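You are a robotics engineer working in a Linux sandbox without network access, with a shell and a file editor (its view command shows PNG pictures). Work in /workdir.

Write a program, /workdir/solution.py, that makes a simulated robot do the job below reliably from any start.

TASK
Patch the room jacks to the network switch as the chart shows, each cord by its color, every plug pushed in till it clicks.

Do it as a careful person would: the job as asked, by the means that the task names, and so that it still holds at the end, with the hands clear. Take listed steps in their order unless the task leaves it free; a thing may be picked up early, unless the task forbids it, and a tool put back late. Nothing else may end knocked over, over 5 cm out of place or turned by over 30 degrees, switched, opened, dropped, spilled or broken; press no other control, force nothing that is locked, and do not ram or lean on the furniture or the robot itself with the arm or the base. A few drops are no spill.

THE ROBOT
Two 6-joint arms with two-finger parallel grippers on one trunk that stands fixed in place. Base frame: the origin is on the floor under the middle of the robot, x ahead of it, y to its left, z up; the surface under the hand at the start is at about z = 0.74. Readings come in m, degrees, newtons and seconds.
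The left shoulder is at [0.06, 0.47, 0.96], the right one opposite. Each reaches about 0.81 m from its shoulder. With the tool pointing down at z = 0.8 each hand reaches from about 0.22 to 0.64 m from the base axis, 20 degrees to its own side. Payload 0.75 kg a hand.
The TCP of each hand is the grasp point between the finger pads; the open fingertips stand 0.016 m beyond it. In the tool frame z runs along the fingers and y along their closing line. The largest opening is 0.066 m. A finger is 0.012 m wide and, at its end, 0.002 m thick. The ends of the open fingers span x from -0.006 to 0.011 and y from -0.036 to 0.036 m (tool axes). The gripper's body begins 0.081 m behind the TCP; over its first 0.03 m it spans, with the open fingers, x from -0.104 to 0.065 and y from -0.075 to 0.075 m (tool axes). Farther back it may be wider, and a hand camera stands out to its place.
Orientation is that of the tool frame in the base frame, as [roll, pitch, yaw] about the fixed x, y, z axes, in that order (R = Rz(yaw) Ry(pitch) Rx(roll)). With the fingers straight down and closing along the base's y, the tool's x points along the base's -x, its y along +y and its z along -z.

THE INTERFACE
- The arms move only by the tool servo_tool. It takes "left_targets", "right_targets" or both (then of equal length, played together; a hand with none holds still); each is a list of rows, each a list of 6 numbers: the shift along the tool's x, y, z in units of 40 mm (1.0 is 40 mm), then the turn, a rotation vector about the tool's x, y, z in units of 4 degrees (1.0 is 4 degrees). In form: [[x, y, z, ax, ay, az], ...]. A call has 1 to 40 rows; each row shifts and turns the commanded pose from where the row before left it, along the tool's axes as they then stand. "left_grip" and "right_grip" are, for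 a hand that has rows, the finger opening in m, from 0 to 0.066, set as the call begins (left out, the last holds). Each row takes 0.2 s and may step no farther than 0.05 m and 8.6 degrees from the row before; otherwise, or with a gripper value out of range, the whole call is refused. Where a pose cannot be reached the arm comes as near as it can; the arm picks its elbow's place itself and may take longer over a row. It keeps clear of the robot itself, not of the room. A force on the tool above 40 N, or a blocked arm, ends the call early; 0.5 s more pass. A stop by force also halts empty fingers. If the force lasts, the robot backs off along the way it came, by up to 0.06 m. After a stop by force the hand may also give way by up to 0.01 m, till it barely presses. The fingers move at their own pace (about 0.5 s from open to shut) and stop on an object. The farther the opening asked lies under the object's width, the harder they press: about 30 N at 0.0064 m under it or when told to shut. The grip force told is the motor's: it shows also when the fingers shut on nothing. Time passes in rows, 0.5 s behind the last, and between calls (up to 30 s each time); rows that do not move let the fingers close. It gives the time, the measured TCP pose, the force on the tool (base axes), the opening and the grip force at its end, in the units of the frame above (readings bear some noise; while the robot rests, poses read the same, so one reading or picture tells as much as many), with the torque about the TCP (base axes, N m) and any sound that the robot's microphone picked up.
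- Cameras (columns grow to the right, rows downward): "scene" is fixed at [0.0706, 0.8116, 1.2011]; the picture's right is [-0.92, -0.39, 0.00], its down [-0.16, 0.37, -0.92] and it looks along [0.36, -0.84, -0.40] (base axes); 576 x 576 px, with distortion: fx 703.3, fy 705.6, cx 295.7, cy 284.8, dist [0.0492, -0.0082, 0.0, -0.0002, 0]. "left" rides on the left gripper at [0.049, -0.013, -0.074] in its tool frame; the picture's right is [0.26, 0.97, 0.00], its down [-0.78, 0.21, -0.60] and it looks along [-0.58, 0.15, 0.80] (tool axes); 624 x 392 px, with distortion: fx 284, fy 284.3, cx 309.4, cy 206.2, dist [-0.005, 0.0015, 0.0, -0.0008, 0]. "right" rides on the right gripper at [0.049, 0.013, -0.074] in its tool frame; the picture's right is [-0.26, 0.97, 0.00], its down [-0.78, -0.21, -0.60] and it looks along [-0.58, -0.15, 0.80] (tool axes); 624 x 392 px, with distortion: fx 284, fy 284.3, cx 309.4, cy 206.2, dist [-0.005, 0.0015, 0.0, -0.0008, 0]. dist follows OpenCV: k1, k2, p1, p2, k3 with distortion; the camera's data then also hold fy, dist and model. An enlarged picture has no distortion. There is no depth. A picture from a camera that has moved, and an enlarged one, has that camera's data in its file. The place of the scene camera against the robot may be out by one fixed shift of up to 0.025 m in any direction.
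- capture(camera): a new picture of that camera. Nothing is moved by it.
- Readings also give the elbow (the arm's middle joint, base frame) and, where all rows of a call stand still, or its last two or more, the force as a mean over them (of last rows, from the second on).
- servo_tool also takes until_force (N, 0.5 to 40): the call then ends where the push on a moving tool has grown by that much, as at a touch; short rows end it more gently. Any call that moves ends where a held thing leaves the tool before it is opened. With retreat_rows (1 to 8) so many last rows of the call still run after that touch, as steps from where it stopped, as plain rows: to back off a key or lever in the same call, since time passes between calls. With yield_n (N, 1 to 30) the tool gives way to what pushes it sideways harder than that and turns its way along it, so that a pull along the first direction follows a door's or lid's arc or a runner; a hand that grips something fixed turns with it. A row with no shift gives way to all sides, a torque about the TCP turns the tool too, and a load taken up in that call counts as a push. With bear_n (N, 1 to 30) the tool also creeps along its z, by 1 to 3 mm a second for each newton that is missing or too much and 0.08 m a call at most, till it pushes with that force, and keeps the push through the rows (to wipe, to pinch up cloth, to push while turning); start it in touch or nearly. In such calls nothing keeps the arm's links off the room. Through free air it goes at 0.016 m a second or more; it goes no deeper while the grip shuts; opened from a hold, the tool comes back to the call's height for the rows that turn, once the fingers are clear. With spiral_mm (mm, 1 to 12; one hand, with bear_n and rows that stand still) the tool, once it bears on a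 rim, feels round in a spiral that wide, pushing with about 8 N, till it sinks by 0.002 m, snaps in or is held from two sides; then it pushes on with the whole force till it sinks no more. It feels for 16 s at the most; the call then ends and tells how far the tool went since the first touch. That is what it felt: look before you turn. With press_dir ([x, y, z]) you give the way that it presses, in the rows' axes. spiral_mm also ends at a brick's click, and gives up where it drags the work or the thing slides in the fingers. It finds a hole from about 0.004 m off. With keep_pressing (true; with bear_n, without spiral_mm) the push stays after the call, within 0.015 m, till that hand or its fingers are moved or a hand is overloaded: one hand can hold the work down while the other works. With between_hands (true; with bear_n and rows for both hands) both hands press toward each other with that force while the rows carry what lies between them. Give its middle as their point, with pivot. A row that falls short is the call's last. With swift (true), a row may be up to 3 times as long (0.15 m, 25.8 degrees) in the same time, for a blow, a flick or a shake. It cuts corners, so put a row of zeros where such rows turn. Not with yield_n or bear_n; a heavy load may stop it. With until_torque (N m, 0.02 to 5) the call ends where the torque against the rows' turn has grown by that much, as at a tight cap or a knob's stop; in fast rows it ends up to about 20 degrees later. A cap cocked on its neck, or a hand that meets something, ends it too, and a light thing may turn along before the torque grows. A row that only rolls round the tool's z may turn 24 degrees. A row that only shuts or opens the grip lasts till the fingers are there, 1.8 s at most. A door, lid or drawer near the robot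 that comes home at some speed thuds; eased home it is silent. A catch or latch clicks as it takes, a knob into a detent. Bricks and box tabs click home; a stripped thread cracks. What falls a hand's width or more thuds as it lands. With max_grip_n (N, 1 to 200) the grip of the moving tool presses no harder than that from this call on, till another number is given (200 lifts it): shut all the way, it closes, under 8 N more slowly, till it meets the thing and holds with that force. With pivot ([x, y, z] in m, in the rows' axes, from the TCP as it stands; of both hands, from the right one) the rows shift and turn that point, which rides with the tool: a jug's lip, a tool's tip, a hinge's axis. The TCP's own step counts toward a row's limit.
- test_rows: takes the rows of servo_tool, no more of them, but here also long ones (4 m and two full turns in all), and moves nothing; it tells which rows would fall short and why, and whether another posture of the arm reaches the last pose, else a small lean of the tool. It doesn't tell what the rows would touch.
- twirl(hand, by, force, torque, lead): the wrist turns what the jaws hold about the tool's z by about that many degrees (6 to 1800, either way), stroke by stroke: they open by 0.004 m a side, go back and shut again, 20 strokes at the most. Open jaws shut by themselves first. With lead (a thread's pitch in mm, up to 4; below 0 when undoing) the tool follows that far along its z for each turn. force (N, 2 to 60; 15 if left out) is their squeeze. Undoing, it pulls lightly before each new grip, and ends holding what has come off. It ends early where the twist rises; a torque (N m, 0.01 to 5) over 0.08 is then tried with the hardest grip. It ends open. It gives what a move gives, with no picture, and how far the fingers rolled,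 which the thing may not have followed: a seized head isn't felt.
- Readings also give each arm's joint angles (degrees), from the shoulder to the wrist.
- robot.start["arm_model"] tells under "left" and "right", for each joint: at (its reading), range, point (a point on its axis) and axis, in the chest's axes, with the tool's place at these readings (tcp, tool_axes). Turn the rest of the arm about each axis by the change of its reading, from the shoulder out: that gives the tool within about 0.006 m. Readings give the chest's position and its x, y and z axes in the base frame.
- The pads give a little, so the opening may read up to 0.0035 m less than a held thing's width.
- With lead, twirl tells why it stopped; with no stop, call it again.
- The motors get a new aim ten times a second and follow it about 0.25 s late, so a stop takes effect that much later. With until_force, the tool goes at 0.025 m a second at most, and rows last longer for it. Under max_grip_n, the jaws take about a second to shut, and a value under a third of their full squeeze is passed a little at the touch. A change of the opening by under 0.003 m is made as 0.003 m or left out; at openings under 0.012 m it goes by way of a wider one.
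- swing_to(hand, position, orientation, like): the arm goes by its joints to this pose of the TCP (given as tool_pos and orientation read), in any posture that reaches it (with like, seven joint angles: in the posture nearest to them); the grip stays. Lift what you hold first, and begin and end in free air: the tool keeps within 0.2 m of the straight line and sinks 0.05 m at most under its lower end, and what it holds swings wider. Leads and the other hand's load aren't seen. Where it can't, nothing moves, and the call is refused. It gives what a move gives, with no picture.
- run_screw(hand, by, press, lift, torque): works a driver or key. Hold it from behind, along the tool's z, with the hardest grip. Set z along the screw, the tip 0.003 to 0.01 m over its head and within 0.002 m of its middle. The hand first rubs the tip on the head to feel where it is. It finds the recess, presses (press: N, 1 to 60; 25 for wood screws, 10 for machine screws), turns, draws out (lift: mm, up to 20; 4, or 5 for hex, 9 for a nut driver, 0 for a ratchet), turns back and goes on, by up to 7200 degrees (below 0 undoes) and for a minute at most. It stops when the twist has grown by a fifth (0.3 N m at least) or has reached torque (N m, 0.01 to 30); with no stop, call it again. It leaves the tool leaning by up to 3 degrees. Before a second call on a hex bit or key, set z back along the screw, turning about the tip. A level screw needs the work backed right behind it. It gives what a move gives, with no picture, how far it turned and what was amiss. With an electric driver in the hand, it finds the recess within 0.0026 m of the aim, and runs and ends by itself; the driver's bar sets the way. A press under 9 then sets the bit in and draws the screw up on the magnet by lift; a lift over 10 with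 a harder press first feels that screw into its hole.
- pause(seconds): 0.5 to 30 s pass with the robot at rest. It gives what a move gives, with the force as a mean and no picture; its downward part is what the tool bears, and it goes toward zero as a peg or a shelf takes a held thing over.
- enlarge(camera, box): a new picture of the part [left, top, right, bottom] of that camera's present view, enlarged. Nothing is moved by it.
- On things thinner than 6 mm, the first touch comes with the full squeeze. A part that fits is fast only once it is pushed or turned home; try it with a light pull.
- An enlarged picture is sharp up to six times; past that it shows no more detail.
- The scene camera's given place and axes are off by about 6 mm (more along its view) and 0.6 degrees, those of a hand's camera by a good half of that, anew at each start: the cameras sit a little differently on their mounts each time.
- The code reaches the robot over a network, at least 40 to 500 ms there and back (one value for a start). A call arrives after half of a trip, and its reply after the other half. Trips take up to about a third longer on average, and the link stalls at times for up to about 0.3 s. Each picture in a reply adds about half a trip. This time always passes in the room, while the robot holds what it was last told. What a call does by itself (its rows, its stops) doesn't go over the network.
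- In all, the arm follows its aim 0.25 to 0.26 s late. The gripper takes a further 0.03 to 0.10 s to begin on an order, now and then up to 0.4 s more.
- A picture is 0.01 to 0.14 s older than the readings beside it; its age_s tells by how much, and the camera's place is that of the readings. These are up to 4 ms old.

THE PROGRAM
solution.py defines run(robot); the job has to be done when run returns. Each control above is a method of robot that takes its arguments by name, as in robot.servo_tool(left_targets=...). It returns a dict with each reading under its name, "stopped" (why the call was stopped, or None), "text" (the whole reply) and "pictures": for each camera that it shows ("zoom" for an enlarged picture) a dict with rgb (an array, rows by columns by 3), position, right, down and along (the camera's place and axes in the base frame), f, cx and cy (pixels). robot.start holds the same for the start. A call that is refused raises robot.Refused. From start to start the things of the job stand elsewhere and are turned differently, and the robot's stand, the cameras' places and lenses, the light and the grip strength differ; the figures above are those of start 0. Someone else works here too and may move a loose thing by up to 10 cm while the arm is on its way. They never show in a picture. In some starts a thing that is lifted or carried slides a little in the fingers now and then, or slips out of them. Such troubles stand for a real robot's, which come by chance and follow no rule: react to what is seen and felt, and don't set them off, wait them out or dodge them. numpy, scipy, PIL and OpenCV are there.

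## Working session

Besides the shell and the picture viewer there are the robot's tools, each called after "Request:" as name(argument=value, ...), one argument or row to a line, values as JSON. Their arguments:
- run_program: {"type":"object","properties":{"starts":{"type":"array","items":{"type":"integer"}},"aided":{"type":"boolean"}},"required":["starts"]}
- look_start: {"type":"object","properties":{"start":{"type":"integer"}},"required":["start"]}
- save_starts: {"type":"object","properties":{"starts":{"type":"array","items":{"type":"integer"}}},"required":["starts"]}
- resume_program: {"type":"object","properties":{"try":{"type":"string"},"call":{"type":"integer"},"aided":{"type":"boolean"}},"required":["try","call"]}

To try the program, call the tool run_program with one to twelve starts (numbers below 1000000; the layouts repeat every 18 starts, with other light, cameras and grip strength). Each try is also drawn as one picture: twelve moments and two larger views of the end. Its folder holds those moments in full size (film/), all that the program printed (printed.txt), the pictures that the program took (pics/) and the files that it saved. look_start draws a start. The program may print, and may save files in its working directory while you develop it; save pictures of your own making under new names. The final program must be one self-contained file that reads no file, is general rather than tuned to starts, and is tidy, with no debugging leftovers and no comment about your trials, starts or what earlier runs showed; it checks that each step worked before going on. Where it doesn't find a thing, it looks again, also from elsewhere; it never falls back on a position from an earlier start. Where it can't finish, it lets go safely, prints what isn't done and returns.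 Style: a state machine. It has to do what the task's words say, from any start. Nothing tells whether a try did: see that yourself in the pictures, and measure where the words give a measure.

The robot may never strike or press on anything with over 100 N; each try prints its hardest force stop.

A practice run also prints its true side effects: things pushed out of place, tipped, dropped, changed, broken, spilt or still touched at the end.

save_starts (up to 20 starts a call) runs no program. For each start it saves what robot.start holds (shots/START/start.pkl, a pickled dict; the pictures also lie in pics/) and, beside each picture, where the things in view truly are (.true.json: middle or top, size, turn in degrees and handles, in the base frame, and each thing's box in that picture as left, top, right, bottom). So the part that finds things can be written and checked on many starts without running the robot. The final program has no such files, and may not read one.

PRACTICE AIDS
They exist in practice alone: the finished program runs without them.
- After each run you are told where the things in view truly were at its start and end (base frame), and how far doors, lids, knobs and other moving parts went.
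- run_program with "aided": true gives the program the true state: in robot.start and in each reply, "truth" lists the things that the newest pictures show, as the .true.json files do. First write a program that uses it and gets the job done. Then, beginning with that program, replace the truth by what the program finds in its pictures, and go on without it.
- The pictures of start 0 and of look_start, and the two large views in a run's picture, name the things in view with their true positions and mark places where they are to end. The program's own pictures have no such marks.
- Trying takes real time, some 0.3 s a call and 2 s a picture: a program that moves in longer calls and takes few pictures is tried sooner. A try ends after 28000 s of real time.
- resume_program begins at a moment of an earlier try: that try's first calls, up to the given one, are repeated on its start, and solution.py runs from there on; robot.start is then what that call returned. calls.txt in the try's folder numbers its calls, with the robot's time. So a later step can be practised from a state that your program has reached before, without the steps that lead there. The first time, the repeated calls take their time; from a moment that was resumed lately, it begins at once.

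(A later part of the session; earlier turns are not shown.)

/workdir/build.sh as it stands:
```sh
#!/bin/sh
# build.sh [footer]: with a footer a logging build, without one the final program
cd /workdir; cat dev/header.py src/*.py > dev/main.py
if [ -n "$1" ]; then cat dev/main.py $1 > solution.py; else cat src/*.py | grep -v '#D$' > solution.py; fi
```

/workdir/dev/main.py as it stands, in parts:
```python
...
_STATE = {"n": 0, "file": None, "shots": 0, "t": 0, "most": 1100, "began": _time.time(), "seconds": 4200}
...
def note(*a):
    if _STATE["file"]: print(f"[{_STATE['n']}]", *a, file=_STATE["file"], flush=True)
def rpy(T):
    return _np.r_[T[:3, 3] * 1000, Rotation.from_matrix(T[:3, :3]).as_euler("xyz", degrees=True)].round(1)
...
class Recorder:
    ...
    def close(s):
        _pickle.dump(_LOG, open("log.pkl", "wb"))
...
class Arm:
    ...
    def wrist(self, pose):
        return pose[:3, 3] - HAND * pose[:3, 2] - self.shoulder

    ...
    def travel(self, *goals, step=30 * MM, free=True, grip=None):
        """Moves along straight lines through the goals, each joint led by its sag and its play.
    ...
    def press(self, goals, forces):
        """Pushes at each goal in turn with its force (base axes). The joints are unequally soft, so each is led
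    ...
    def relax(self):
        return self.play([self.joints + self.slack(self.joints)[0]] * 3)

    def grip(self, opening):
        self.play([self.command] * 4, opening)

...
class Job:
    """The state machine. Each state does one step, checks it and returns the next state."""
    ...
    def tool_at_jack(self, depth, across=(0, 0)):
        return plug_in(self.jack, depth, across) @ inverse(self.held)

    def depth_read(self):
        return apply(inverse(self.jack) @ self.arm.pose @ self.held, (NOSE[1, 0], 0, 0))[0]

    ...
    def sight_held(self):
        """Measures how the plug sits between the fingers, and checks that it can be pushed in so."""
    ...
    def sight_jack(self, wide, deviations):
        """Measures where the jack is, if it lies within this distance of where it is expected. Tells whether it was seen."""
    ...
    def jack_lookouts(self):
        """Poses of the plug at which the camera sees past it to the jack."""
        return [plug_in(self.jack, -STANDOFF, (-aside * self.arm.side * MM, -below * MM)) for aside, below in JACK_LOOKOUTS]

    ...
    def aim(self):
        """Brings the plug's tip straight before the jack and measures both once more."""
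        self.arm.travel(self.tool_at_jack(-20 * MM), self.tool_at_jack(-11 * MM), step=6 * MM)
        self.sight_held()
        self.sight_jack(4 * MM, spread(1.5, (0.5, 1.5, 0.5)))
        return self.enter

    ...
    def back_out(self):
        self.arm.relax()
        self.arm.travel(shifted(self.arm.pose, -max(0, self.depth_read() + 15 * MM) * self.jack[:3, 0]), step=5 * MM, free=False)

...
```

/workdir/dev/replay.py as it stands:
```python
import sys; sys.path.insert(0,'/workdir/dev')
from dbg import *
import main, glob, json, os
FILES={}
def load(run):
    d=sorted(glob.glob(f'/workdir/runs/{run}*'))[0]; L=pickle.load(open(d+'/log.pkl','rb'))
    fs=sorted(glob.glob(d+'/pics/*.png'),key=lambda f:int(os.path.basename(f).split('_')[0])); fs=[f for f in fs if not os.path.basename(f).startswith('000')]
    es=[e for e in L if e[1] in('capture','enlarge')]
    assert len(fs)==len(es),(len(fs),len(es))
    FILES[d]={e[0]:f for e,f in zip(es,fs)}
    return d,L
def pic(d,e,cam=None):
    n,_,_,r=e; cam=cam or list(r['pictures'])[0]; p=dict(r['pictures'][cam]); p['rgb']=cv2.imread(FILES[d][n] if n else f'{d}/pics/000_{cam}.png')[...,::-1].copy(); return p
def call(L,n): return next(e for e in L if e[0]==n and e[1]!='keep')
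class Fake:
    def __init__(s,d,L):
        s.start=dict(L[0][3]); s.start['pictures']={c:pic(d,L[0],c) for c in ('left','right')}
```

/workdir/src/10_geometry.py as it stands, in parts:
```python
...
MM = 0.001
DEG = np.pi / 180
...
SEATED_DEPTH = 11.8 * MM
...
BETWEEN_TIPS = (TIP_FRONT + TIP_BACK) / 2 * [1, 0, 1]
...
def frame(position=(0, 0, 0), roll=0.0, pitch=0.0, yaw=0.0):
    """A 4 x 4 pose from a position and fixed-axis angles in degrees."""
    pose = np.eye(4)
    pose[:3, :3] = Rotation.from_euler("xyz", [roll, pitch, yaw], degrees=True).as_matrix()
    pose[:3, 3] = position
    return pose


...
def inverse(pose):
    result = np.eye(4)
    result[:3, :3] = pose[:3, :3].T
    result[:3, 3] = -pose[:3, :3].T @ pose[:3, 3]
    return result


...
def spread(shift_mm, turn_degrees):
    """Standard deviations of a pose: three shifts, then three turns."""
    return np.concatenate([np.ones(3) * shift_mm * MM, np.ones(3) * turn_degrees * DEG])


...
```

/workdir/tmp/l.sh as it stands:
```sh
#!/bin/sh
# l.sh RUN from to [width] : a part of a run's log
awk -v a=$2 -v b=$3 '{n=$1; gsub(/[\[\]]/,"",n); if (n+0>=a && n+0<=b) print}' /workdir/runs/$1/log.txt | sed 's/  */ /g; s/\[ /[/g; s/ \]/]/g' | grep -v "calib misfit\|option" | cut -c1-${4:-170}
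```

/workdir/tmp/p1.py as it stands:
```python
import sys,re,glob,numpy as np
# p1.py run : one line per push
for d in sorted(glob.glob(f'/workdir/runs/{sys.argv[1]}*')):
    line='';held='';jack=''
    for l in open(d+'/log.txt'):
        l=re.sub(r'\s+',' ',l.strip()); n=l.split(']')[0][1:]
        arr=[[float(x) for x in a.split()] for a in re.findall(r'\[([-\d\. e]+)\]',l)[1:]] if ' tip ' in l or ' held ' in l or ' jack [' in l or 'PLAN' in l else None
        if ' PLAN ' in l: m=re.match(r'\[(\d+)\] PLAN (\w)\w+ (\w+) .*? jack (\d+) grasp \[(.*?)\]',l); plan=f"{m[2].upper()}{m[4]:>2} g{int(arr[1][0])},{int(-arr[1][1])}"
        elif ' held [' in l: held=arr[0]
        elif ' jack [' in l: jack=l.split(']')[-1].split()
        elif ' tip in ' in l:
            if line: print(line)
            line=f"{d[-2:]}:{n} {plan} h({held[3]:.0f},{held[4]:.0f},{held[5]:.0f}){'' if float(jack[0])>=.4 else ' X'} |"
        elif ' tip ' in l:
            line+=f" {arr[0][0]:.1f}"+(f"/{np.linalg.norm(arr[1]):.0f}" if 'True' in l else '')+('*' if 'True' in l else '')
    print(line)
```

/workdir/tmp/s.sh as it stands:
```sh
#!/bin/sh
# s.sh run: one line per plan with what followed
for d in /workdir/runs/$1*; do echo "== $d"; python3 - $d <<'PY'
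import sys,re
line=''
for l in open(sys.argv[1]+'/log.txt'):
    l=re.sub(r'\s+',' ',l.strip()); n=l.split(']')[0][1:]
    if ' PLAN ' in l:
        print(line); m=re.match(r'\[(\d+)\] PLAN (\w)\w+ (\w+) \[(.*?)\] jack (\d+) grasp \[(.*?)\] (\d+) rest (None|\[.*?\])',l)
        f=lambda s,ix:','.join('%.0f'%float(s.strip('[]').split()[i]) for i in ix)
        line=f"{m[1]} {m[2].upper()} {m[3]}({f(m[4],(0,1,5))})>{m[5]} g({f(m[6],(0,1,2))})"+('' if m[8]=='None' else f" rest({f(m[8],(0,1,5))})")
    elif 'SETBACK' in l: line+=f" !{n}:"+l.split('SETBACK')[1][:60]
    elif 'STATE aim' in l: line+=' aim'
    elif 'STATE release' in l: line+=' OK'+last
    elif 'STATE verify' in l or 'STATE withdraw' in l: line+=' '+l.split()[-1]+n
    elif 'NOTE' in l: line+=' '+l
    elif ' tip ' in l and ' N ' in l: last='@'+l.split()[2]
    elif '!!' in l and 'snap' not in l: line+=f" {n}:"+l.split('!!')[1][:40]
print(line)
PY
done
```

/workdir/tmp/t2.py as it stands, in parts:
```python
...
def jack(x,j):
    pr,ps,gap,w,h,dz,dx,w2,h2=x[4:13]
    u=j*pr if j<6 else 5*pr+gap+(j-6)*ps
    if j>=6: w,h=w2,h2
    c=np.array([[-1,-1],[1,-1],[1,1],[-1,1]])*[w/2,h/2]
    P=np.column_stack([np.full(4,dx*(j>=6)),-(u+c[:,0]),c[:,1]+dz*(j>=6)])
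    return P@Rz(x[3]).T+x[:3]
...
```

```bash
cd /workdir && python3 tmp/p3.py && tmp/s.sh 027 | cut -c1-210
```

```text
== /workdir/runs/027_start34

41 L red(-28,95,-79)>1 g(22,-18,-0) !55: carry the plug sits badly in the fingers
66 R green(-95,-6,110)>7 g(-8,-25,0) aim OK@23
104 L red(-29,89,-82)>1 g(24,0,0) rest(-115,120,-82)
126 L red(-79,99,-86)>1 g(-0,-25,0) aim OK@23
161 L red(-127,41,-99)>8 g(-0,-32,0) rest(-100,-80,-99)
188 R red(-98,-75,-82)>8 g(-0,-25,0) aim OK@15
221 R green(-132,-26,87)>3 g(-0,-18,0) rest(-115,80,62)
243 L green(-101,85,57)>3 g(-0,-25,0) aim OK@23
278 R blue(-194,-120,72)>6 g(8,-18,0) aim OK@19
313 R blue(-82,-162,-40)>0 g(-0,-18,0) rest(-115,-100,-40)
334 L blue(-99,-142,-49)>0 g(-0,-38,0) aim OK@15
366 L yellow(-210,90,-88)>5 g(-8,-38,0) aim aim OK@19
412 R yellow(-38,100,14)>10 g(8,-32,0) 427: ['stopped in row 17 (right hand): the f !427: carry the right arm's move was cut short 430: ['stopped in row 22 (right hand): the f
444 R yellow(-11,-5,3)>10 g(-16,-38,0) 452: ['stopped in row 8 (right hand): the fo !452: take the right arm's move was cut short !458: choose no plug that can be taken was seen !460: choose no plug that can be
== /workdir/runs/027_start35

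56 L red(-33,66,-77)>1 g(16,-25,0) aim OK@19
90 L red(-79,62,-78)>8 g(-0,-32,0) aim OK@19
148 R green(-59,-138,98)>7 g(-13,-34,0) rest(-100,-80,48)
195 L green(-75,-122,11)>7 g(-0,-32,0) aim OK@15
252 L green(-46,-7,46)>3 g(-0,-25,0) !266: carry the plug sits badly in the fingers
276 L green(-46,-7,46)>3 g(-0,-18,0) aim OK@23
315 L yellow(-127,14,-82)>5 g(-0,0,0) rest(-85,-20,-82)
335 L yellow(-91,-19,-84)>5 g(8,-25,0) !350: find_jack the plug sits badly in the fingers
360 L yellow(-91,-19,-84)>5 g(8,-18,0) !373: carry the plug sits badly in the fingers
382 L blue(-145,-76,83)>6 g(-0,-25,0) aim OK@19
414 L blue(-166,-23,64)>0 g(-0,-25,0) aim OK@23
448 L yellow(-99,1,-110)>5 g(8,-18,0) !461: carry the plug sits badly in the fingers
469 L yellow(-99,1,-110)>5 g(16,-25,0)
471 L yellow(-151,34,-124)>5 g(-0,-32,0) aim OK@19
503 L yellow(-64,-38,-74)>10 g(16,-38,-0) !505: choose no plug that can be taken was seen
508 L yellow(-64,-37,-74)>10 g(16,-38,-0) aim !536: find_jack the plug sits badly in the fingers
548 L yellow(-38,-110,-48)>10 g(36,-32,0) !561: carry the plug sits badly in the fingers
570 L yellow(-60,-90,-58)>10 g(22,-38,0) !583: carry the plug sits badly in the fingers
592 L yellow(-54,-96,-56)>10 g(22,-32,0) aim OK@19 verify620 withdraw627
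== /workdir/runs/027_start36

54 L green(-31,-94,61)>7 g(-22,-18,0) aim 80: ['stopped in row 3 (left hand): the for 83: ['stopped in row 4 (left hand): the for !83: push the left arm's move was cut short 85: ['stopped in row 5 (left hand): 
125 L red(-60,90,-53)>1 g(-0,-18,0) aim OK@15
156 L green(-14,-93,52)>3 g(-32,0,0) rest(-70,120,28)
176 L red(-77,52,-37)>8 g(-0,-18,0) aim OK@15
209 R blue(-209,-83,112)>6 g(-0,-18,0) rest(-175,-80,87)
232 L yellow(-218,4,-86)>5 g(-8,-18,0) aim OK@15
264 L yellow(-157,9,-80)>10 g(-0,-38,0) !271: take the plug is not where it was
277 L yellow(-158,8,-80)>10 g(-0,0,0) rest(-85,-140,-30) !288: take the fingers missed the plug
295 R yellow(-147,-7,-132)>10 g(-0,32,180) rest(-130,-240,-82)
317 R yellow(-126,-229,-102)>10 g(-0,-25,0) aim OK@19
350 L green(-50,-17,97)>7 g(-8,-18,0)
353 L green(-48,-17,99)>7 g(-40,0,180) rest(-160,120,74)
381 L blue(-148,-60,103)>6 g(-0,-18,0) aim OK@23
417 L blue(-212,-1,102)>0 g(28,-18,-0) aim OK@19
449 L green(-131,49,82)>7 g(25,0,180) rest(-100,40,82)
468 L green(-176,66,115)>7 g(-25,0,180) rest(-190,20,90) !479: take the fingers missed the plug
486 L green(-186,61,127)>7 g(25,0,180) rest(-115,160,102)
488 L green(-187,61,127)>7 g(-25,0,180) rest(-160,120,77) !499: take the fingers missed the plug
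504 L green(-187,61,127)>7 g(-25,0,180) rest(-160,120,77)
506 L green(-190,63,129)>7 g(25,0,180) rest(-115,180,104)
508 L green(-189,65,129)>7 g(-25,0,180) rest(-190,20,79)
510 L green(-190,63,129)>7 g(25,0,180) rest(-115,180,104)
512 L green(-189,65,129)>7 g(-25,0,180) rest(-190,20,79)
514 L green(-190,63,129)>7 g(25,0,180) rest(-115,180,104)
516 L green(-189,65,129)>7 g(-25,0,180) rest(-190,20,79) !523: take the plug is not where it was
528 L green(-189,65,129)>7 g(-25,0,180) rest(-190,20,79)
530 L green(-190,62,129)>7 g(25,0,180) rest(-115,180,104)
532 L green(-188,64,129)>7 g(-25,0,180) rest(-190,20,79) !539: take the plug is not where it was
544 L green(-188,64,129)>7 g(-25,0,180) rest(-175,120,79)
546 L green(-190,62,129)>7 g(25,0,180) rest(-115,180,104)
548 L green(-189,65,129)>7 g(-25,0,180) rest(-175,120,79)
550 L green(-190,63,129)>7 g(25,0,180) rest(-115,180,104)
552 L green(-188,65,129)>7 g(-25,0,180) rest(-175,120,79)
554 L green(-190,62,128)>7 g(25,0,180) rest(-115,180,103)
556 L green(-188,64,129)>7 g(-25,0,180) rest(-175,120,79)
558 L green(-190,62,129)>7 g(25,0,180) rest(-115,180,104)
560 L green(-188,65,129)>7 g(-25,0,180) rest(-175,120,79)
562 L green(-190,62,129)>7 g(25,0,180) rest(-115,180,104)
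564 L green(-188,65,129)>7 g(-25,0,180) rest(-175,120,79)
566 L green(-190,62,129)>7 g(25,0,180) rest(-115,180,104)
568 L green(-188,65,129)>7 g(-25,0,180) rest(-175,120,79)
570 L green(-190,63,129)>7 g(25,0,180) rest(-115,180,104)
572 L green(-188,65,129)>7 g(-25,0,180) rest(-175,120,79)
574 L green(-190,63,129)>7 g(25,0,180) rest(-115,180,104)
576 L green(-188,65,129)>7 g(-25,0,180) rest(-175,120,79) withdraw578
== /workdir/runs/027_start37

54 L red(-49,53,-119)>1 g(-0,32,180) rest(-115,100,-119)
74 L green(-26,-78,83)>7 g(-24,0,0) rest(-100,-60,58)
94 L green(-65,-73,43)>7 g(-0,-25,0) aim OK@23
128 L green(-69,9,64)>3 g(-0,-25,0) aim OK@15
159 L red(-87,92,-114)>1 g(8,-18,0) aim OK@27
194 L red(-82,26,-90)>8 g(16,-38,-0) aim OK@23
228 L blue(-141,-43,91)>6 g(-0,-25,0) aim OK@19
261 L blue(-189,-13,84)>0 g(-0,-18,0) !274: carry the plug sits badly in the fingers
284 L blue(-198,-9,105)>0 g(-0,-25,0) aim OK@27
317 L yellow(-216,4,-88)>5 g(-0,-25,0) aim OK@27
351 L yellow(-172,1,-134)>10 g(-0,-38,0) !364: carry the plug sits badly in the fingers
373 L yellow(-163,12,-143)>10 g(-0,-32,0) !386: carry the plug sits badly in the fingers
395 L yellow(-132,6,-131)>10 g(-0,-32,0) aim aim 435: ['stopped in row 3 (left hand): the for 436: ['stopped in row 4 (left hand): the for 437: ['stopped in row 3 (left hand): the for 438: ['stopped in row 4 (l
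== /workdir/runs/027_start38

43 L red(-22,13,-84)>1 g(28,-18,-0) aim OK@19
79 R green(-64,-111,110)>7 g(-16,-25,-0) aim OK@19
115 L red(-78,65,-64)>8 g(-0,-18,0) rest(-70,-60,-39)
136 R red(-75,-60,-49)>8 g(-0,-18,0) aim OK@19
169 R blue(-208,-106,98)>6 g(-0,-32,0) aim aim aim OK@23
230 L blue(-51,-111,11)>0 g(-28,-25,-0) !244: carry the plug sits badly in the fingers
256 L blue(-76,-135,-4)>0 g(-16,-32,-0) aim OK@15
294 L yellow(-210,56,-92)>5 g(-0,-25,0) aim OK@15
336 L yellow(-162,56,-87)>10 g(-0,-32,0) rest(-115,-140,-87) !356: choose no plug that can be taken was seen !358: choose no plug that can be taken was seen !360: choose no plug that can be taken was seen !362:
== /workdir/runs/027_start39

48 L red(-51,81,-54)>1 g(-0,-25,0) aim OK@19
82 L red(-108,64,-55)>8 g(-0,-38,0) aim 108: ['stopped in row 2 (left hand): the for OK@27
117 L green(-75,-9,93)>7 g(-8,-18,0) aim 141: ['stopped in row 3 (left hand): the for OK@19
150 L green(-122,-10,88)>3 g(-0,-18,0) aim OK@19
211 L yellow(-214,35,-100)>5 g(-0,-25,0) aim OK@19
264 L yellow(-41,-14,-49)>10 g(26,-34,-0) rest(-85,-200,-24) !275: take the fingers missed the plug
291 L yellow(-13,-13,-36)>10 g(40,0,0) rest(-190,-100,-36) !303: take the fingers missed the plug
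318 L yellow(-13,-13,-36)>10 g(40,0,0) rest(-190,-100,-36) !329: take the fingers came down on something
345 L blue(-261,37,144)>0 g(28,-25,0) !356: take the fingers came down on something
381 L blue(-261,37,144)>0 g(28,-18,-0) !391: take the fingers came down on something
416 L blue(-261,37,144)>0 g(-0,0,180) rest(-115,180,119) 424: ['stopped in row 8 (left hand): the for !424: take the left arm's move was cut short
449 L blue(-261,37,144)>0 g(28,-25,0) !459: take the fingers came down on something
476 L blue(-239,37,135)>0 g(-0,0,180) rest(-145,140,110)
500 L blue(-264,66,131)>0 g(-0,0,180) rest(-175,160,106)
521 L yellow(-14,-15,-44)>10 g(32,0,0) rest(-190,-140,-44)
544 R yellow(-207,-163,-88)>10 g(-0,-18,0) aim OK@19
605 L blue(-156,108,94)>6 g(-0,-38,0) !615: take the fingers came down on something
639 L blue(-173,123,98)>6 g(28,-25,0) !650: take the fingers missed the plug
674 L blue(-196,117,113)>6 g(-0,0,0) rest(-190,40,88) !686: lift the fingers don't hold the plug
721 L blue(-183,83,108)>6 g(-0,-32,0) !733: take the fingers missed the plug
765 L blue(-191,103,108)>6 g(-0,-38,0)
768 L blue(-190,108,107)>6 g(25,0,180) rest(-115,80,82)
770 L blue(-193,104,108)>6 g(-0,-38,0) !780: take the fingers came down on something
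803 L blue(-192,104,108)>6 g(8,-32,0) aim OK@15
834 L blue(-169,97,101)>0 g(-0,-18,0) aim OK@15 verify861 withdraw868
== /workdir/runs/027_start40

46 L red(-23,105,-64)>1 g(22,-18,-0) aim OK@19
83 L red(-72,106,-6)>8 g(-0,-18,0) rest(-100,20,20) 99: ['heard: thud']
106 L red(-89,-27,-52)>8 g(-0,-18,0) rest(-160,-120,-52)
129 R green(-81,-54,92)>7 g(-8,-38,0) aim OK@15
163 L green(-30,-48,34)>3 g(-32,0,0) rest(-85,-20,9)
185 L green(-84,6,36)>3 g(-8,-25,0) aim OK@23
220 R red(-164,-120,-77)>8 g(-0,-25,0) aim OK@19
254 L yellow(-25,-6,-98)>5 g(32,0,0) rest(-100,-0,-98)
275 L yellow(-69,-14,-93)>5 g(8,-18,0) aim 300: ['stopped in row 3 (left hand): the for 301: ['stopped in row 4 (left hand): the for OK@27
329 L yellow(-145,-43,-109)>10 g(-0,-32,0) rest(-145,-160,-84)
348 R yellow(-141,-160,-85)>10 g(-0,-25,0) aim OK@19
382 R blue(-169,-34,90)>6 g(-0,0,0) rest(-190,-80,90)
402 R blue(-157,-43,109)>6 g(-0,-38,0) aim OK@19
436 L blue(-224,6,106)>0 g(8,-18,0) aim 463: ['stopped in row 4 (left hand): the for OK@27 verify467 withdraw473
== /workdir/runs/027_start41

41 L red(-66,65,-95)>1 g(8,-18,0) aim OK@23
77 L red(-114,71,-88)>8 g(-0,-18,0) rest(-100,-100,-63)
99 R red(-104,-96,-65)>8 g(-0,-25,0) aim OK@23
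135 R green(-76,-112,105)>7 g(-16,-25,-0) aim OK@23
170 L green(-30,-69,-8)>3 g(-0,-32,0) !181: take the fingers came down on something
188 L green(-18,-63,-3)>3 g(-0,-38,0) aim OK@19
222 R blue(-153,-30,98)>6 g(-0,-38,0) !236: carry the hand has no room at the jack
248 R blue(-146,-61,98)>6 g(-0,-32,0) aim OK@19
282 L blue(-177,-7,83)>0 g(-0,-18,0) aim OK@23
316 L yellow(-219,81,-100)>5 g(-0,-25,0) aim OK@19 !348: choose no plug that can be taken was seen !351: choose no plug that can be taken was seen !354: choose no plug that can be taken was seen !357: choose no
== /workdir/runs/027_start42

46 L green(-52,-43,82)>7 g(-8,-18,0) aim OK@23
80 L green(-94,-27,69)>3 g(-0,-25,0) aim OK@19
138 L red(-74,55,-115)>1 g(-0,0,0) rest(-130,120,-115)
184 L red(-107,88,-117)>1 g(-0,-18,0) aim OK@15
241 L red(-126,40,-97)>8 g(-0,-32,0) aim OK@11
298 L yellow(-214,4,-85)>5 g(-16,-18,0) 303: ["left hand out of reach, approached as !303: take the left arm's move was cut short
333 L yellow(-214,4,-85)>5 g(-22,-25,-0) aim aim OK@23
404 L yellow(-163,-3,-114)>10 g(-0,-38,0) !416: take the fingers missed the plug
447 L yellow(-173,-32,-125)>10 g(-0,-32,0) aim OK@15 !503: choose no plug that can be taken was seen !530: choose no plug that can be taken was seen !557: choose no plug that can be taken was seen !584: choose 
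== /workdir/runs/027_start43

54 L yellow(-38,-22,-89)>5 g(16,-32,0) aim OK@11
89 L yellow(-32,-27,-26)>10 g(16,-25,0) aim OK@19
124 R green(-52,-179,66)>7 g(-0,-18,0) rest(-85,-100,66)
150 L red(-44,85,-120)>1 g(13,18,180) rest(-115,120,-120)
176 L red(-82,103,-108)>1 g(8,-18,0) aim OK@15
212 L red(-79,28,-85)>8 g(-0,-25,0) aim OK@19
249 L green(-87,-154,56)>7 g(-0,-18,0) !259: take the fingers came down on something
269 L green(-78,-158,49)>7 g(-8,-25,0) 281: ['stopped in row 5 (left hand): the hel !281: lift the left arm's move was cut short
292 L green(-73,-180,40)>7 g(-8,-25,0) aim OK@19
325 L blue(-196,-34,98)>6 g(16,-25,0) aim OK@23
359 L green(-32,-4,42)>3 g(-22,-18,0) !370: take the fingers missed the plug
377 L green(-6,-19,22)>3 g(-24,0,0) rest(-85,120,22) !387: take the fingers came down on something
392 L blue(-11,5,42)>0 g(-15,0,0) rest(-70,160,17) !402: take the fingers came down on something
407 L green(-6,-19,22)>3 g(-24,0,0) rest(-85,120,22) !418: take the fingers missed the plug
424 L blue(-11,5,42)>0 g(-15,0,180) rest(-70,40,42)
443 L blue(-65,39,50)>0 g(-0,-18,0) !456: carry the hand has no room at the jack
465 L blue(-66,36,54)>0 g(-0,-38,0) !467: choose no plug that can be taken was seen
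470 L blue(-66,36,54)>0 g(-0,-38,0) !472: choose no plug that can be taken was seen
475 L blue(-66,36,55)>0 g(-0,-38,0) !477: choose no plug that can be taken was seen
480 L blue(-66,36,55)>0 g(-0,-38,0) !482: choose no plug that can be taken was seen
485 L blue(-67,36,55)>0 g(-0,-38,0) !487: choose no plug that can be taken was seen
490 L blue(-67,37,54)>0 g(-0,-38,0) !492: choose no plug that can be taken was seen
495 L blue(-66,36,55)>0 g(-0,-38,0) !497: choose no plug that can be taken was seen
500 L blue(-67,36,55)>0 g(-0,-38,0) !502: choose no plug that can be taken was seen !504: choose no plug that can be taken was seen
507 L blue(-66,36,54)>0 g(-0,-38,0) !509: peek the plug is not where it was
512 L blue(-66,36,55)>0 g(-0,-18,0) 526: ['stopped in row 13 (left hand): the fo !526: carry the left arm's move was cut short
538 L blue(-76,12,55)>0 g(-0,-38,0) !540: peek the plug is not where it was
543 L blue(-76,12,53)>0 g(-0,-18,0) !556: carry the plug sits badly in the fingers
566 L green(-39,-5,46)>3 g(-22,-25,-0) aim OK@15
597 L blue(-133,96,43)>0 g(-0,0,0) rest(-100,140,43)
616 L blue(-107,126,26)>0 g(-0,0,0) rest(-70,180,26)
635 L blue(-88,158,12)>0 g(-25,0,0) rest(-115,180,12) 646: ['stopped in row 2 (left hand): the hel !646: take the fingers missed the plug
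652 L blue(-81,146,7)>0 g(25,0,0) rest(-70,180,7)
671 L blue(-81,167,13)>0 g(25,0,0) rest(-85,200,13)
690 L blue(-92,178,18)>0 g(-25,0,0) rest(-115,200,18)
709 L blue(-124,193,31)>0 g(25,0,0) rest(-70,200,31) withdraw728
== /workdir/runs/027_start44

41 R green(-69,-145,101)>7 g(-0,-32,0) 51: ['stopped in row 6 (right hand): the fo !51: take the right arm's move was cut short
56 L red(-72,62,-76)>1 g(-0,-25,0) aim OK@27
95 R red(-109,49,-56)>8 g(28,-18,-0) !109: carry the plug sits badly in the fingers
117 L red(-109,49,-56)>8 g(-0,-18,0) rest(-85,-40,-56)
141 R red(-82,-43,-56)>8 g(-0,-25,0) aim OK@23
174 R green(-68,-145,101)>7 g(-8,-25,0) aim OK@23
208 L green(-23,-54,32)>3 g(-32,0,180) rest(-70,20,7)
229 L green(-63,42,36)>3 g(-8,-25,0) aim aim OK@19
278 L yellow(-125,-40,-75)>5 g(-0,-32,0) aim OK@23
312 R yellow(-172,-52,-74)>10 g(-0,-25,0) !326: carry the plug sits badly in the fingers
339 R yellow(-188,-32,-93)>10 g(-0,-18,0) !353: find_jack the fingers don't hold the plug
364 R yellow(-142,-44,-42)>10 g(-0,-32,0)
366 R blue(-237,-111,93)>6 g(16,-25,0) aim OK@23 !399: choose no plug that can be taken was seen !401: choose no plug that can be taken was seen !403: choose no plug that can be taken was seen !405: choose no p
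410 R yellow(-140,-46,-40)>10 g(-0,-32,0) aim aim aim aim aim !481: push the plug doesn't go in
493 R yellow(-144,-57,-32)>10 g(-0,-25,0) !495: choose no plug that can be taken was seen !498: choose no plug that can be taken was seen !501: choose no plug that can be taken was seen !504: choose no plug tha
== /workdir/runs/027_start45

59 L red(-43,76,-68)>1 g(8,-18,0) aim OK@19
93 L red(-84,69,-67)>8 g(-0,-38,0) aim OK@15
150 R green(-56,-143,86)>7 g(-0,-38,0) aim aim aim aim 213: ['stopped in row 3 (right hand): the fo 214: ['stopped in row 5 (right hand): the fo 215: ['stopped in row 5 (right hand): the fo 216: ['stopped in ro
```

View /workdir/tmp/m.png

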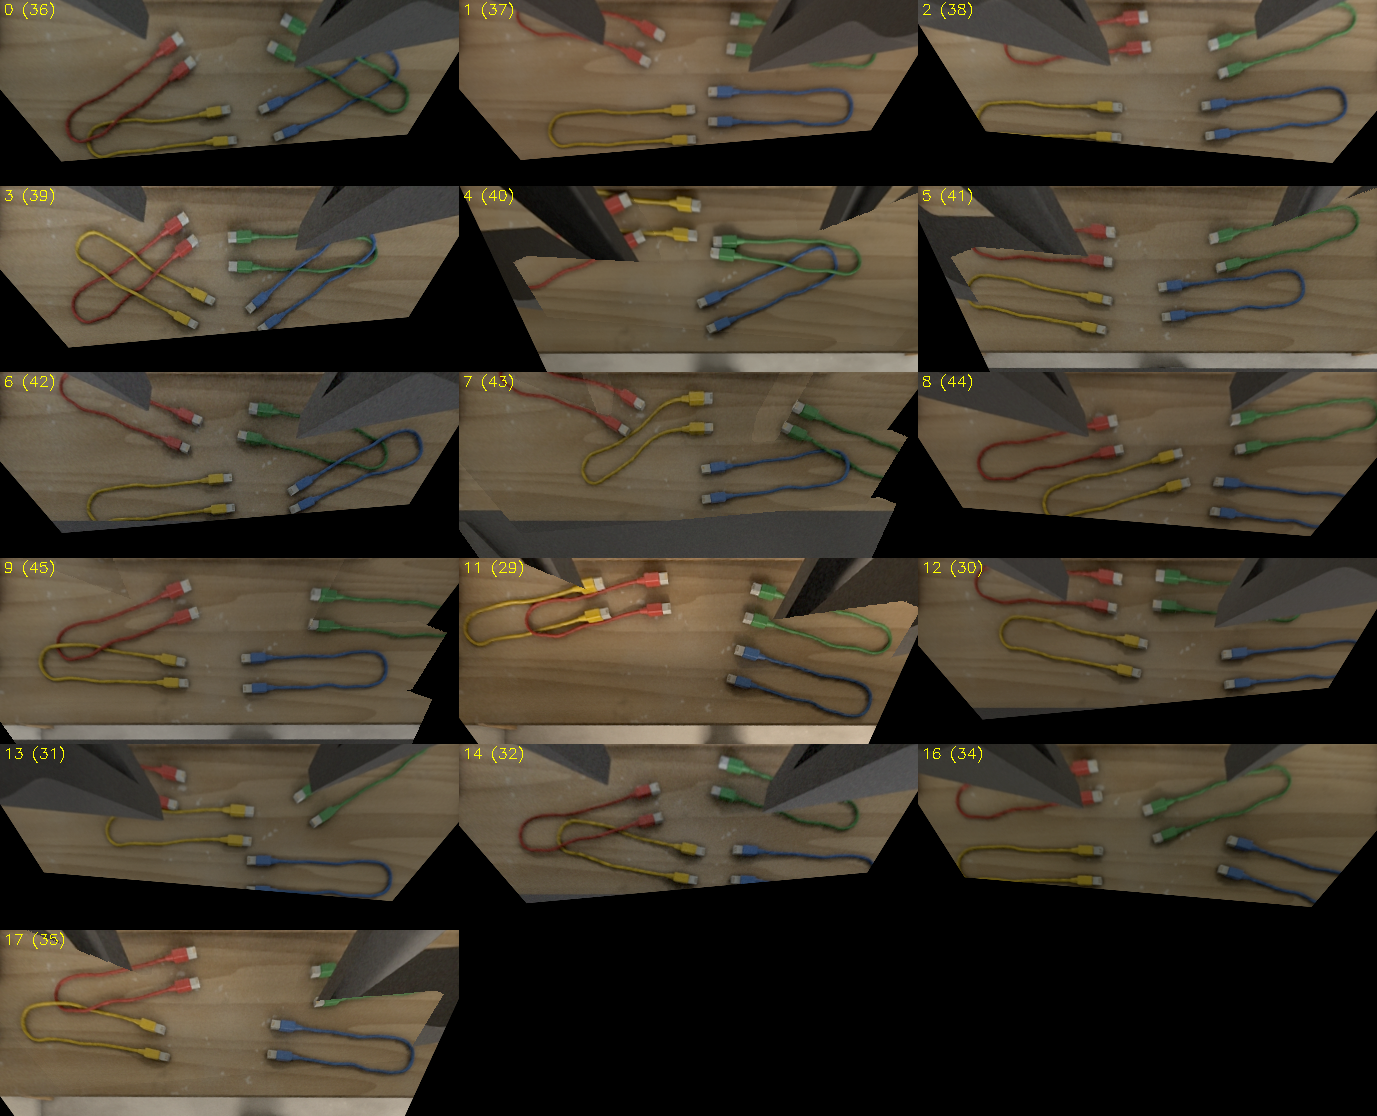

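```bash
cd /workdir && python3 tmp/p1.py 027 | awk '{n=gsub(/\*/,"*"); if (n==0 || NR%4==0) print}' | cut -c1-150; tmp/l.sh 027_start45 168 232 200
```

```text
34:264 L 3 g0,25 h(0,-4,-0) | 3.9 5.4 6.5 7.8 10.9 13.3/34*
34:386 L 5 g-8,38 h(3,-0,0) | 2.5 2.5 3.5 4.1
34:400 L 5 g-8,38 h(2,-4,0) | 4.8 4.9 6.5 9.1 11.5/31*
35:296 L 3 g0,18 h(2,14,0) | 3.8 5.7 7.3 8.4 10.5 12.8/25*
35:529 L10 g16,38 h(2,27,5) X | -1.6 -1.6
36:74 L 7 g-22,18 h(-2,-2,-0) | 3.2 3.3 5.0 5.7 6.2 6.5
36:196 L 8 g0,18 h(-0,-0,0) | 4.9 7.2 10.7 13.4/36*
36:437 L 0 g28,18 h(3,-1,1) | 4.5 5.8 6.7 7.9 11.4/27*
37:215 L 8 g16,38 h(2,6,1) | 5.4 5.8 6.2 7.7 9.7 11.5/37*
37:415 L10 g0,32 h(-2,-0,-1) | 3.1 3.2 4.3 4.5 4.7
37:430 L10 g0,32 h(-1,-5,-0) X | 4.0 4.6 5.0 5.8 7.1 9.1 9.2 9.9 10.3
38:157 R 8 g0,18 h(0,-1,-0) | 4.7 5.7 6.8 8.6 11.1/27*
38:189 R 6 g0,32 h(-0,0,0) | 3.0 3.0 4.6 5.2 5.6
38:204 R 6 g0,32 h(-0,-4,1) | -0.5 -0.4
38:276 L 0 g-16,32 h(-3,0,0) | 5.2 7.2 9.1 12.4/21*
39:137 L 7 g-8,18 h(0,-0,0) | 5.7 6.9 8.3 9.5 12.7/15*
39:823 L 6 g8,32 h(1,-1,1) | 6.2 7.2 9.2 12.1/24*
40:205 L 3 g-8,25 h(-0,5,-0) | 4.7 4.7 5.2 6.3 8.7 11.2/32*
40:422 R 6 g0,38 h(0,-4,0) | 7.0 7.4 8.6 9.1 12.1/30*
41:155 R 7 g-16,25 h(3,0,0) | 5.8 6.4 7.2 8.4 9.7 12.0/31*
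41:336 L 5 g0,25 h(-0,-0,-0) | 4.0 4.0 4.3 5.0 10.5/24*
42:263 L 8 g0,32 h(1,10,-0) | 5.6 6.9 11.5/22*
42:354 L 5 g-22,25 h(-4,-0,-1) | 1.4 1.5
43:75 L 5 g16,32 h(1,-1,-0) | 5.4 6.3 9.7/23*
43:312 L 7 g-8,25 h(-1,-2,-0) | 5.1 6.0 7.1 7.3 11.0/28*
44:162 R 8 g0,25 h(0,0,-0) | 4.8 5.7 7.4 7.8 11.0 13.1/31*
44:249 L 3 g-8,25 h(-2,7,0) | 3.5 3.5 4.3 4.6 5.2
44:298 L 5 g0,32 h(0,-0,-1) | 6.2 6.8 7.4 7.7 8.6 12.3/32*
44:430 R10 g0,32 h(-1,2,0) X | -0.3 -0.2
44:442 R10 g0,32 h(-0,2,1) X | -2.0 -1.9
44:454 R10 g0,32 h(-0,1,0) X | -2.3 -2.3
44:466 R10 g0,32 h(0,1,0) X | -2.7 -2.7
44:478 R10 g0,32 h(-0,1,0) X | -2.5 -2.5
45:113 L 8 g0,38 h(1,0,-1) X | 6.0 6.8 8.2 11.5/24*
45:170 R 7 g0,38 h(0,-1,0) X | 1.9 2.0 4.2 4.5 4.7
45:185 R 7 g0,38 h(1,-5,1) X | 0.9 1.4
45:197 R 7 g0,38 h(0,-10,-0) X | -2.3 -2.5
45:209 R 7 g0,38 h(0,-10,-0) X | 4.4 4.4 5.7 5.8 6.2 7.5 7.6
[168] held [1. 0.2 -1.6 0.3 -0.7 0.3] 0.76 0.18082946296062782
[169] jack [-0.5 0.2 4. 0.2 -0.5 -0.] 0.08 0.5 13
[169] STATE enter
[170] travel right miss [-1.2 0.5 -1.1] lag [0.05 0.09 -0.07 0.3 0.03 -0.19] [4. 8. -1.]
[170] tip in [-0.3 0.5 -1.2 -0. 0.3 0.1] [4. 8. -1.] False
[171] tip circle [1.9 0.8 -1.2 -0.1 -0.2 0.1] [-15. -21. 3.] False
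[171] STATE push
[172] tip 7 N [2. 0.8 -1.2 -0.2 -0.1 0.2] [-17. -16. 4.] False
[173] tip 11 N [4.2 0.7 -1.3 -0.4 -0.1 0.3] [-21. -18. 2.] False
[174] tip 15 N [4.5 0.7 -1.4 -0.4 -0.1 0.4] [-26. -17. 4.] False
[175] tip 19 N [4.7 0.6 -1.4 -0.3 -0.1 0.4] [-30. -18. 4.] False
[178] travel right miss [-1.6 -0.6 -5.6] lag [0.08 0.23 0.62 -0.17 -0.63 -0.14] [8. 18. -4.]
[178] STATE find_jack
[179] travel right miss [-1.5 -0.7 -5.2] lag [0.07 0.41 0.11 0.12 -0.13 -0.23] [0. -1. -2.]
[180] held [1.1 0.5 -0.8 0.9 -5.2 1.3] 0.77 0.1853552595498207
[181] jack [0.3 -0.1 -0.5 0.1 -1.7 -0.7] 1.0 1.0 60
[181] STATE aim
[182] travel right miss [0.9 0.6 6.] lag [-0. -0.56 0.04 -0.14 0.14 0.1] [-8. -16. -1.]
[183] held [1.1 0.5 -0.8 1. -5.2 1.2] 0.78 0.1658671438983605
[184] jack [-0. -0. -0. 0.2 -0.4 -0.] 0.0 1.0 11
[184] STATE enter
[185] travel right miss [-2.9 2.4 -1.8] lag [0.36 0.48 -0.59 -0.04 0.31 0.09] [10. 23. 1.]
[185] tip in [-1.9 2.3 -1.8 -0.1 -0. 0.1] [10. 23. 1.] False
[186] tip circle [0.9 1.5 -1.1 0. -0.1 0.3] [-18. -23. 3.] False
[186] STATE push
[187] tip 7 N [1.4 1.4 -1. 0. 0.1 0.2] [-21. -23. 3.] False
[190] travel right miss [-0.1 -1.2 -4.] lag [-0.09 0.1 0.52 0.07 -0.48 -0.1] [-5. -10. -2.]
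[190] STATE find_jack
[191] travel right miss [0.8 -1.8 -2.8] lag [-0.12 0.08 0.4 -0.17 -0.25 0.07] [-6. -13. -1.]
[192] held [1.1 0.2 0.6 0.7 -10.1 0.1] 0.77 0.17478466371342927
[193] jack [-0.1 -0.1 -0.2 -0.1 -1.6 -0.3] 1.0 1.0 52
[193] STATE aim
[194] travel right miss [0.7 2.1 4.8] lag [-0.07 -0.11 -0.77 0.46 0.32 -0.25] [-10. -18. 1.]
[195] held [0.7 0.2 0.7 0.2 -10.3 -0.1] 0.78 0.15588890593846905
[196] jack [0. -2.5 1.5 0. 0. 0.] 0.08 0.0 0
[196] STATE enter
[197] travel right miss [-3.6 -0.9 -7.8] lag [0.21 0.05 1.34 -0.03 -0.86 0.06] [1. 3. -3.]
[197] tip in [-2.6 -1. -7.9 -0.5 0.3 0.5] [1. 3. -3.] False
[198] tip circle [-2.3 -3.4 -17.7 -1.6 0.8 0.2] [-16. -18. -2.] False
[198] STATE push
[199] tip 7 N [-2.5 -3.7 -19.5 -1.6 0.8 0.3] [2. 17. -3.] False
[202] travel right miss [-0. -0.9 -3.1] lag [0. 0.38 -0.15 -0.14 0.12 0.11] [0. 0. -1.]
[202] STATE find_jack
[203] travel right miss [-1.3 -0.9 -9.] lag [0.1 0.76 0.23 -0.2 -0.48 0.] [3. 7. -4.]
[204] held [1. 0.2 0.6 0.6 -10.2 0.1] 0.78 0.1572019358040005
[205] jack [0.1 0.6 0.7 0. -1.8 0.1] 1.0 1.0 64
[205] STATE aim
[206] travel right miss [0.7 -0.4 4.] lag [-0.03 -0.37 0.01 -0.13 0.27 0.36] [6. 8. -1.]
[207] held [0.6 0.2 0.7 0.1 -10.3 -0.1] 0.78 0.15423992615752902
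[208] jack [-0.3 -0.1 4. 0.1 -0.1 -0.] 0.03 0.42 11
[208] STATE enter
[209] travel right miss [-1.2 1.1 0.9] lag [0.17 0.11 -0.4 -0.01 0.35 0.08] [10. 22. 3.]
[209] tip in [-0.3 1.1 0.9 -0. -0. -0.1] [10. 22. 3.] False
[210] tip circle [4.4 0.7 0.5 -0.1 -0.3 0.4] [-7. -2. 4.] False
[210] STATE push
[211] tip 7 N [4.4 0.7 0.5 -0.2 -0. 0.] [-23. -24. 3.] False
[212] tip 11 N [5.7 0.8 0.5 -0.2 -0. 0.2] [-22. -14. 4.] False
[213] !! ['stopped in row 3 (right hand): the force on the tool passed its limit at 40 N (the readings are from after the stop); the commanded pose is now the measured one']
[213] tip 15 N [5.8 1.1 0.7 -0.3 -0. 0.2] [-26. -15. 4.] False
[214] !! ['stopped in row 5 (right hand): the force on the tool passed its limit at 40 N (the readings are from after the stop); the commanded pose is now the measured one']
[214] tip 19 N [6.2 0.6 1.8 -0.2 -0.1 0.2] [-26. -10. -5.] False
[215] !! ['stopped in row 5 (right hand): the force on the tool passed its limit at 40 N (the readings are from after the stop); the commanded pose is now the measured one']
[215] tip 23 N [7.5 1. 1.6 -0.1 -0.5 0.2] [-20. 3. -6.] False
[216] !! ['stopped in row 4 (right hand): the force on the tool passed its limit at 40 N (the readings are from after the stop); the commanded pose is now the measured one']
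[216] tip 27 N [7.6 1.1 1.8 -0.1 -0.5 0.1] [-34. -17. -9.] False
[219] !! ['stopped in row 3 (right hand): the force on the tool passed its limit at 40 N (the readings are from after the stop); the commanded pose is now the measured one']
[219] SETBACK push the right arm's move was cut short
[219] STATE recover
[219] STATE lay_back
[221] !! ['stopped in row 4 (right hand): the force on the tool passed its limit at 40 N (the readings are from after the stop); the commanded pose is now the measured one']
[221] SETBACK lay_back the right arm's move was cut short
[221] STATE recover
[221] STATE lay_back
[223] !! ['stopped in row 4 (right hand): the force on the tool passed its limit at 40 N (the readings are from after the stop); the commanded pose is now the measured one']
[223] SETBACK lay_back the right arm's move was cut short
[223] STATE recover
[223] STATE lay_back
[225] !! ['stopped in row 4 (right hand): the force on the tool passed its limit at 40 N (the readings are from after the stop); the commanded pose is now the measured one']
[225] SETBACK lay_back the right arm's move was cut short
[225] STATE recover
[225] STATE lay_back
[227] !! ['stopped in row 4 (right hand): the force on the tool passed its limit at 40 N (the readings are from after the stop); the commanded pose is now the measured one']
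[227] SETBACK lay_back the right arm's move was cut short
[227] STATE recover
[227] STATE lay_back
[229] !! ['stopped in row 4 (right hand): the force on the tool passed its limit at 40 N (the readings are from after the stop); the commanded pose is now the measured one']
[229] SETBACK lay_back the right arm's move was cut short
[229] STATE recover
[229] STATE lay_back
[231] !! ['stopped in row 3 (right hand): the force on the tool passed its limit at 40 N (the readings are from after the stop); the commanded pose is now the measured one']
[231] SETBACK lay_back the right arm's move was cut short
[231] STATE recover
[231] STATE lay_back
```

```bash
cd /workdir && cat > dev/b1.py <<'EOF'
import random
class Bench(Job):
    def enter(self):
        arm=self.arm; _STATE['most']=1500
        variants=['static','cone4','cone8','cone4twist','twist','regrip']
        mis=[(0,0,0),(0,5,0),(0,-5,0),(0,0,3.5),(0,0,-3.5),(2.5,0,0)]
        trials=[(m,v) for m in mis for v in variants]
        note('REACH',np.linalg.norm(arm.wrist(arm.pose)))
        for k,(m,v) in enumerate(trials):
            try:
                if k:
                    arm.travel(self.jack_lookouts()[0]@inverse(self.held),step=8*MM)
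                    self.sight_held(); self.sight_jack(13*MM,spread(5,(1,2,1))); self.aim()
                true=self.jack; h=rpy(inverse(self.plan.grasp.held)@self.held)
                self.jack=true@frame(roll=m[0],pitch=m[1],yaw=m[2])
                arm.travel(self.tool_at_jack(-8*MM),step=3*MM)
                Job.enter(self)
                line=f"{self.depth_read()/MM:.1f} |"
                if v=='regrip' and self.depth_read()>3*MM:
                    arm.relax(); arm.grip(16*MM); arm.grip(0)
                s=np.arange(12); th=60*DEG*s; env=np.minimum(1,s[::-1]/2)
                for force in (7,11,15,19,23,27):
                    d=min(self.depth_read()+MM,SEATED_DEPTH); goal=self.tool_at_jack(d)
                    amp={'cone4':4,'cone8':8,'cone4twist':4}.get(v,0); tw=3 if 'twist' in v else 0
                    if amp or tw:
                        ok=arm.press([goal@frame(BETWEEN_TIPS)@frame(yaw=tw*e*np.sin(1.5*t))@frame(-BETWEEN_TIPS) for t,e in zip(th,env)],[self.jack[:3,:3]@(force,amp*e*np.cos(t),amp*e*np.sin(t)) for t,e in zip(th,env)])
                    else: ok=arm.press([goal],[force*self.jack[:3,0]])
                    line+=f" {self.depth_read()/MM:.1f}"+('' if ok else '!')
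                    if arm.clicked or self.depth_read()<2*MM: break
                note('TRIAL',m,v,h[[0,2,4]],line,force if arm.clicked else 'NO',round(np.linalg.norm(arm.force)))
                self.jack=true; arm.relax(); line=''
                for force in (8,13,18,23,28,28,28):
                    if self.depth_read()<-1*MM: break
                    goal=self.tool_at_jack(self.depth_read()-MM)
                    arm.press([goal]*6,[self.jack[:3,:3]@(-force,3*np.cos(t),3*np.sin(t)) for t in th[:6]]); line+=f" {self.depth_read()/MM:.1f}"
                note('  out',line); arm.relax()
                if self.depth_read()>-8*MM: self.back_out()
            except Setback as e:
                note('TRIAL',m,v,'setback',e)
                if 'hold' in str(e): break
        return None
def run(robot):
    robot = Recorder(robot)
    try: Bench(robot).run()
    except SystemError: note('CUT OFF')
    except Exception: note(_tb.format_exc()); raise
    finally: robot.close()
EOF
./build.sh dev/b1.py
```

```text
(no output)
```

Request:
run_program(
  starts=[39,42],
)

```text
start 39: the program ran to its end; ended at 572 s after 329 calls; force stops 10, the hardest at 40 N; side effects: patch red b is still touched; picture: runs/028_start39/film.png
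truly, at the start (base frame, m): blue patch cord middle [0.396, -0.031, 0.744]; blue plug middle [0.306, 0.057, 0.746], turned 34.0 degrees; blue plug middle [0.34, 0.077, 0.747], turned 40.0 degrees; red patch cord middle [0.368, 0.303, 0.743]; red plug middle [0.423, 0.198, 0.747], turned -139.0 degrees; red plug middle [0.459, 0.214, 0.746], turned -144.0 degrees; green patch cord middle [0.419, -0.02, 0.745]; green plug middle [0.394, 0.102, 0.746], turned -2.0 degrees; green plug middle [0.442, 0.103, 0.746], turned 2.0 degrees; yellow patch cord middle [0.391, 0.291, 0.745]; yellow plug middle [0.311, 0.199, 0.747], turned 153.0 degrees; yellow plug middle [0.349, 0.172, 0.746], turned 153.0 degrees; chrome sleeve middle [0.36, 0.53, 0.763], turned -90.0 degrees; red scrap tray middle [0.49, 0.56, 0.754], turned -90.0 degrees; worn brown cartridge middle [0.378, 0.61, 0.783], turned -90.0 degrees; black border strip middle [0.335, -0.315, 0.747], turned -90.0 degrees
truly, at the end (base frame, m): blue patch cord middle [0.396, -0.031, 0.744]; blue plug middle [0.306, 0.057, 0.746], turned 34.0 degrees; blue plug middle [0.34, 0.077, 0.747], turned 40.0 degrees; red patch cord middle [0.354, 0.314, 0.754]; red plug middle [0.396, 0.197, 0.747], turned -149.0 degrees; red plug middle [0.455, 0.263, 0.785], turned -89.0 degrees; green patch cord middle [0.419, -0.02, 0.745]; green plug middle [0.394, 0.102, 0.746], turned -2.0 degrees; green plug middle [0.442, 0.103, 0.746], turned 2.0 degrees; yellow patch cord middle [0.342, 0.308, 0.744]; yellow plug middle [0.309, 0.194, 0.746], turned -180.0 degrees; yellow plug middle [0.353, 0.18, 0.746], turned 176.0 degrees; green tile spacer middle [0.345, -0.428, 0.753], turned -90.0 degrees; green tile spacer middle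 [0.345, -0.481, 0.753], turned -90.0 degrees; chrome sleeve middle [0.36, 0.53, 0.763], turned -90.0 degrees; red scrap tray middle [0.49, 0.56, 0.754], turned -90.0 degrees
Not done: blue in jack 1 from the left, blue in jack 7 from the left, red in jack 2 from the left, red in jack 9 from the left, green in jack 4 from the left, green in jack 8 from the left, yellow in jack 6 from the left, yellow in jack 11 from the left

start 42: the program ran to its end; ended at 380 s after 232 calls; force stops 1, the hardest at 40 N; side effects: patch green b is still touched; picture: runs/028_start42/film.png
truly, at the start (base frame, m): blue patch cord middle [0.281, -0.104, 0.744]; blue plug middle [0.244, 0.007, 0.747], turned 31.0 degrees; red patch cord middle [0.378, 0.315, 0.743]; red plug middle [0.308, 0.212, 0.746], turned 157.0 degrees; red plug middle [0.352, 0.193, 0.746], turned 157.0 degrees; green patch cord middle [0.313, -0.041, 0.743]; green plug middle [0.317, 0.087, 0.746], turned -13.0 degrees; green plug middle [0.362, 0.069, 0.746], turned -7.0 degrees; yellow patch cord middle [0.216, 0.265, 0.743]; yellow plug middle [0.251, 0.146, 0.746], turned -175.0 degrees; chrome sleeve middle [0.26, 0.53, 0.763], turned -90.0 degrees; beige star tile middle [0.32, -0.285, 0.745], turned -89.0 degrees; red scrap tray middle [0.39, 0.56, 0.754], turned -90.0 degrees; black and red corner tile middle [0.41, -0.285, 0.745], turned -88.0 degrees; black border strip middle [0.235, -0.315, 0.747], turned -90.0 degrees; worn brown cartridge middle [0.278, 0.61, 0.783], turned -90.0 degrees
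truly, at the end (base frame, m): blue patch cord middle [0.261, -0.108, 0.744]; blue plug middle [0.212, 0.004, 0.746], turned 14.0 degrees; blue plug middle [0.243, 0.015, 0.747], turned 19.0 degrees; red patch cord middle [0.378, 0.315, 0.743]; red plug middle [0.308, 0.212, 0.746], turned 157.0 degrees; red plug middle [0.352, 0.193, 0.746], turned 157.0 degrees; green patch cord middle [0.276, -0.025, 0.75]; green plug middle [0.318, 0.09, 0.746], turned -30.0 degrees; green plug middle [0.356, 0.033, 0.785], turned -90.0 degrees; yellow patch cord middle [0.216, 0.265, 0.743]; yellow plug middle [0.204, 0.141, 0.746], turned -175.0 degrees; yellow plug middle [0.251, 0.146, 0.746], turned -175.0 degrees; green tile spacer middle [0.245, -0.428, 0.753], turned -90.0 degrees; green tile spacer middle [0.245, -0.481, 0.753], turned -90.0 degrees; plain red tile middle [0.32, -0.37, 0.745], turned -3.0 degrees; black and red corner tile middle [0.41, -0.37, 0.745], turned -87.0 degrees
Not done: blue in jack 1 from the left, blue in jack 7 from the left, red in jack 2 from the left, red in jack 9 from the left, green in jack 4 from the left, green in jack 8 from the left, yellow in jack 6 from the left, yellow in jack 11 from the left
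```

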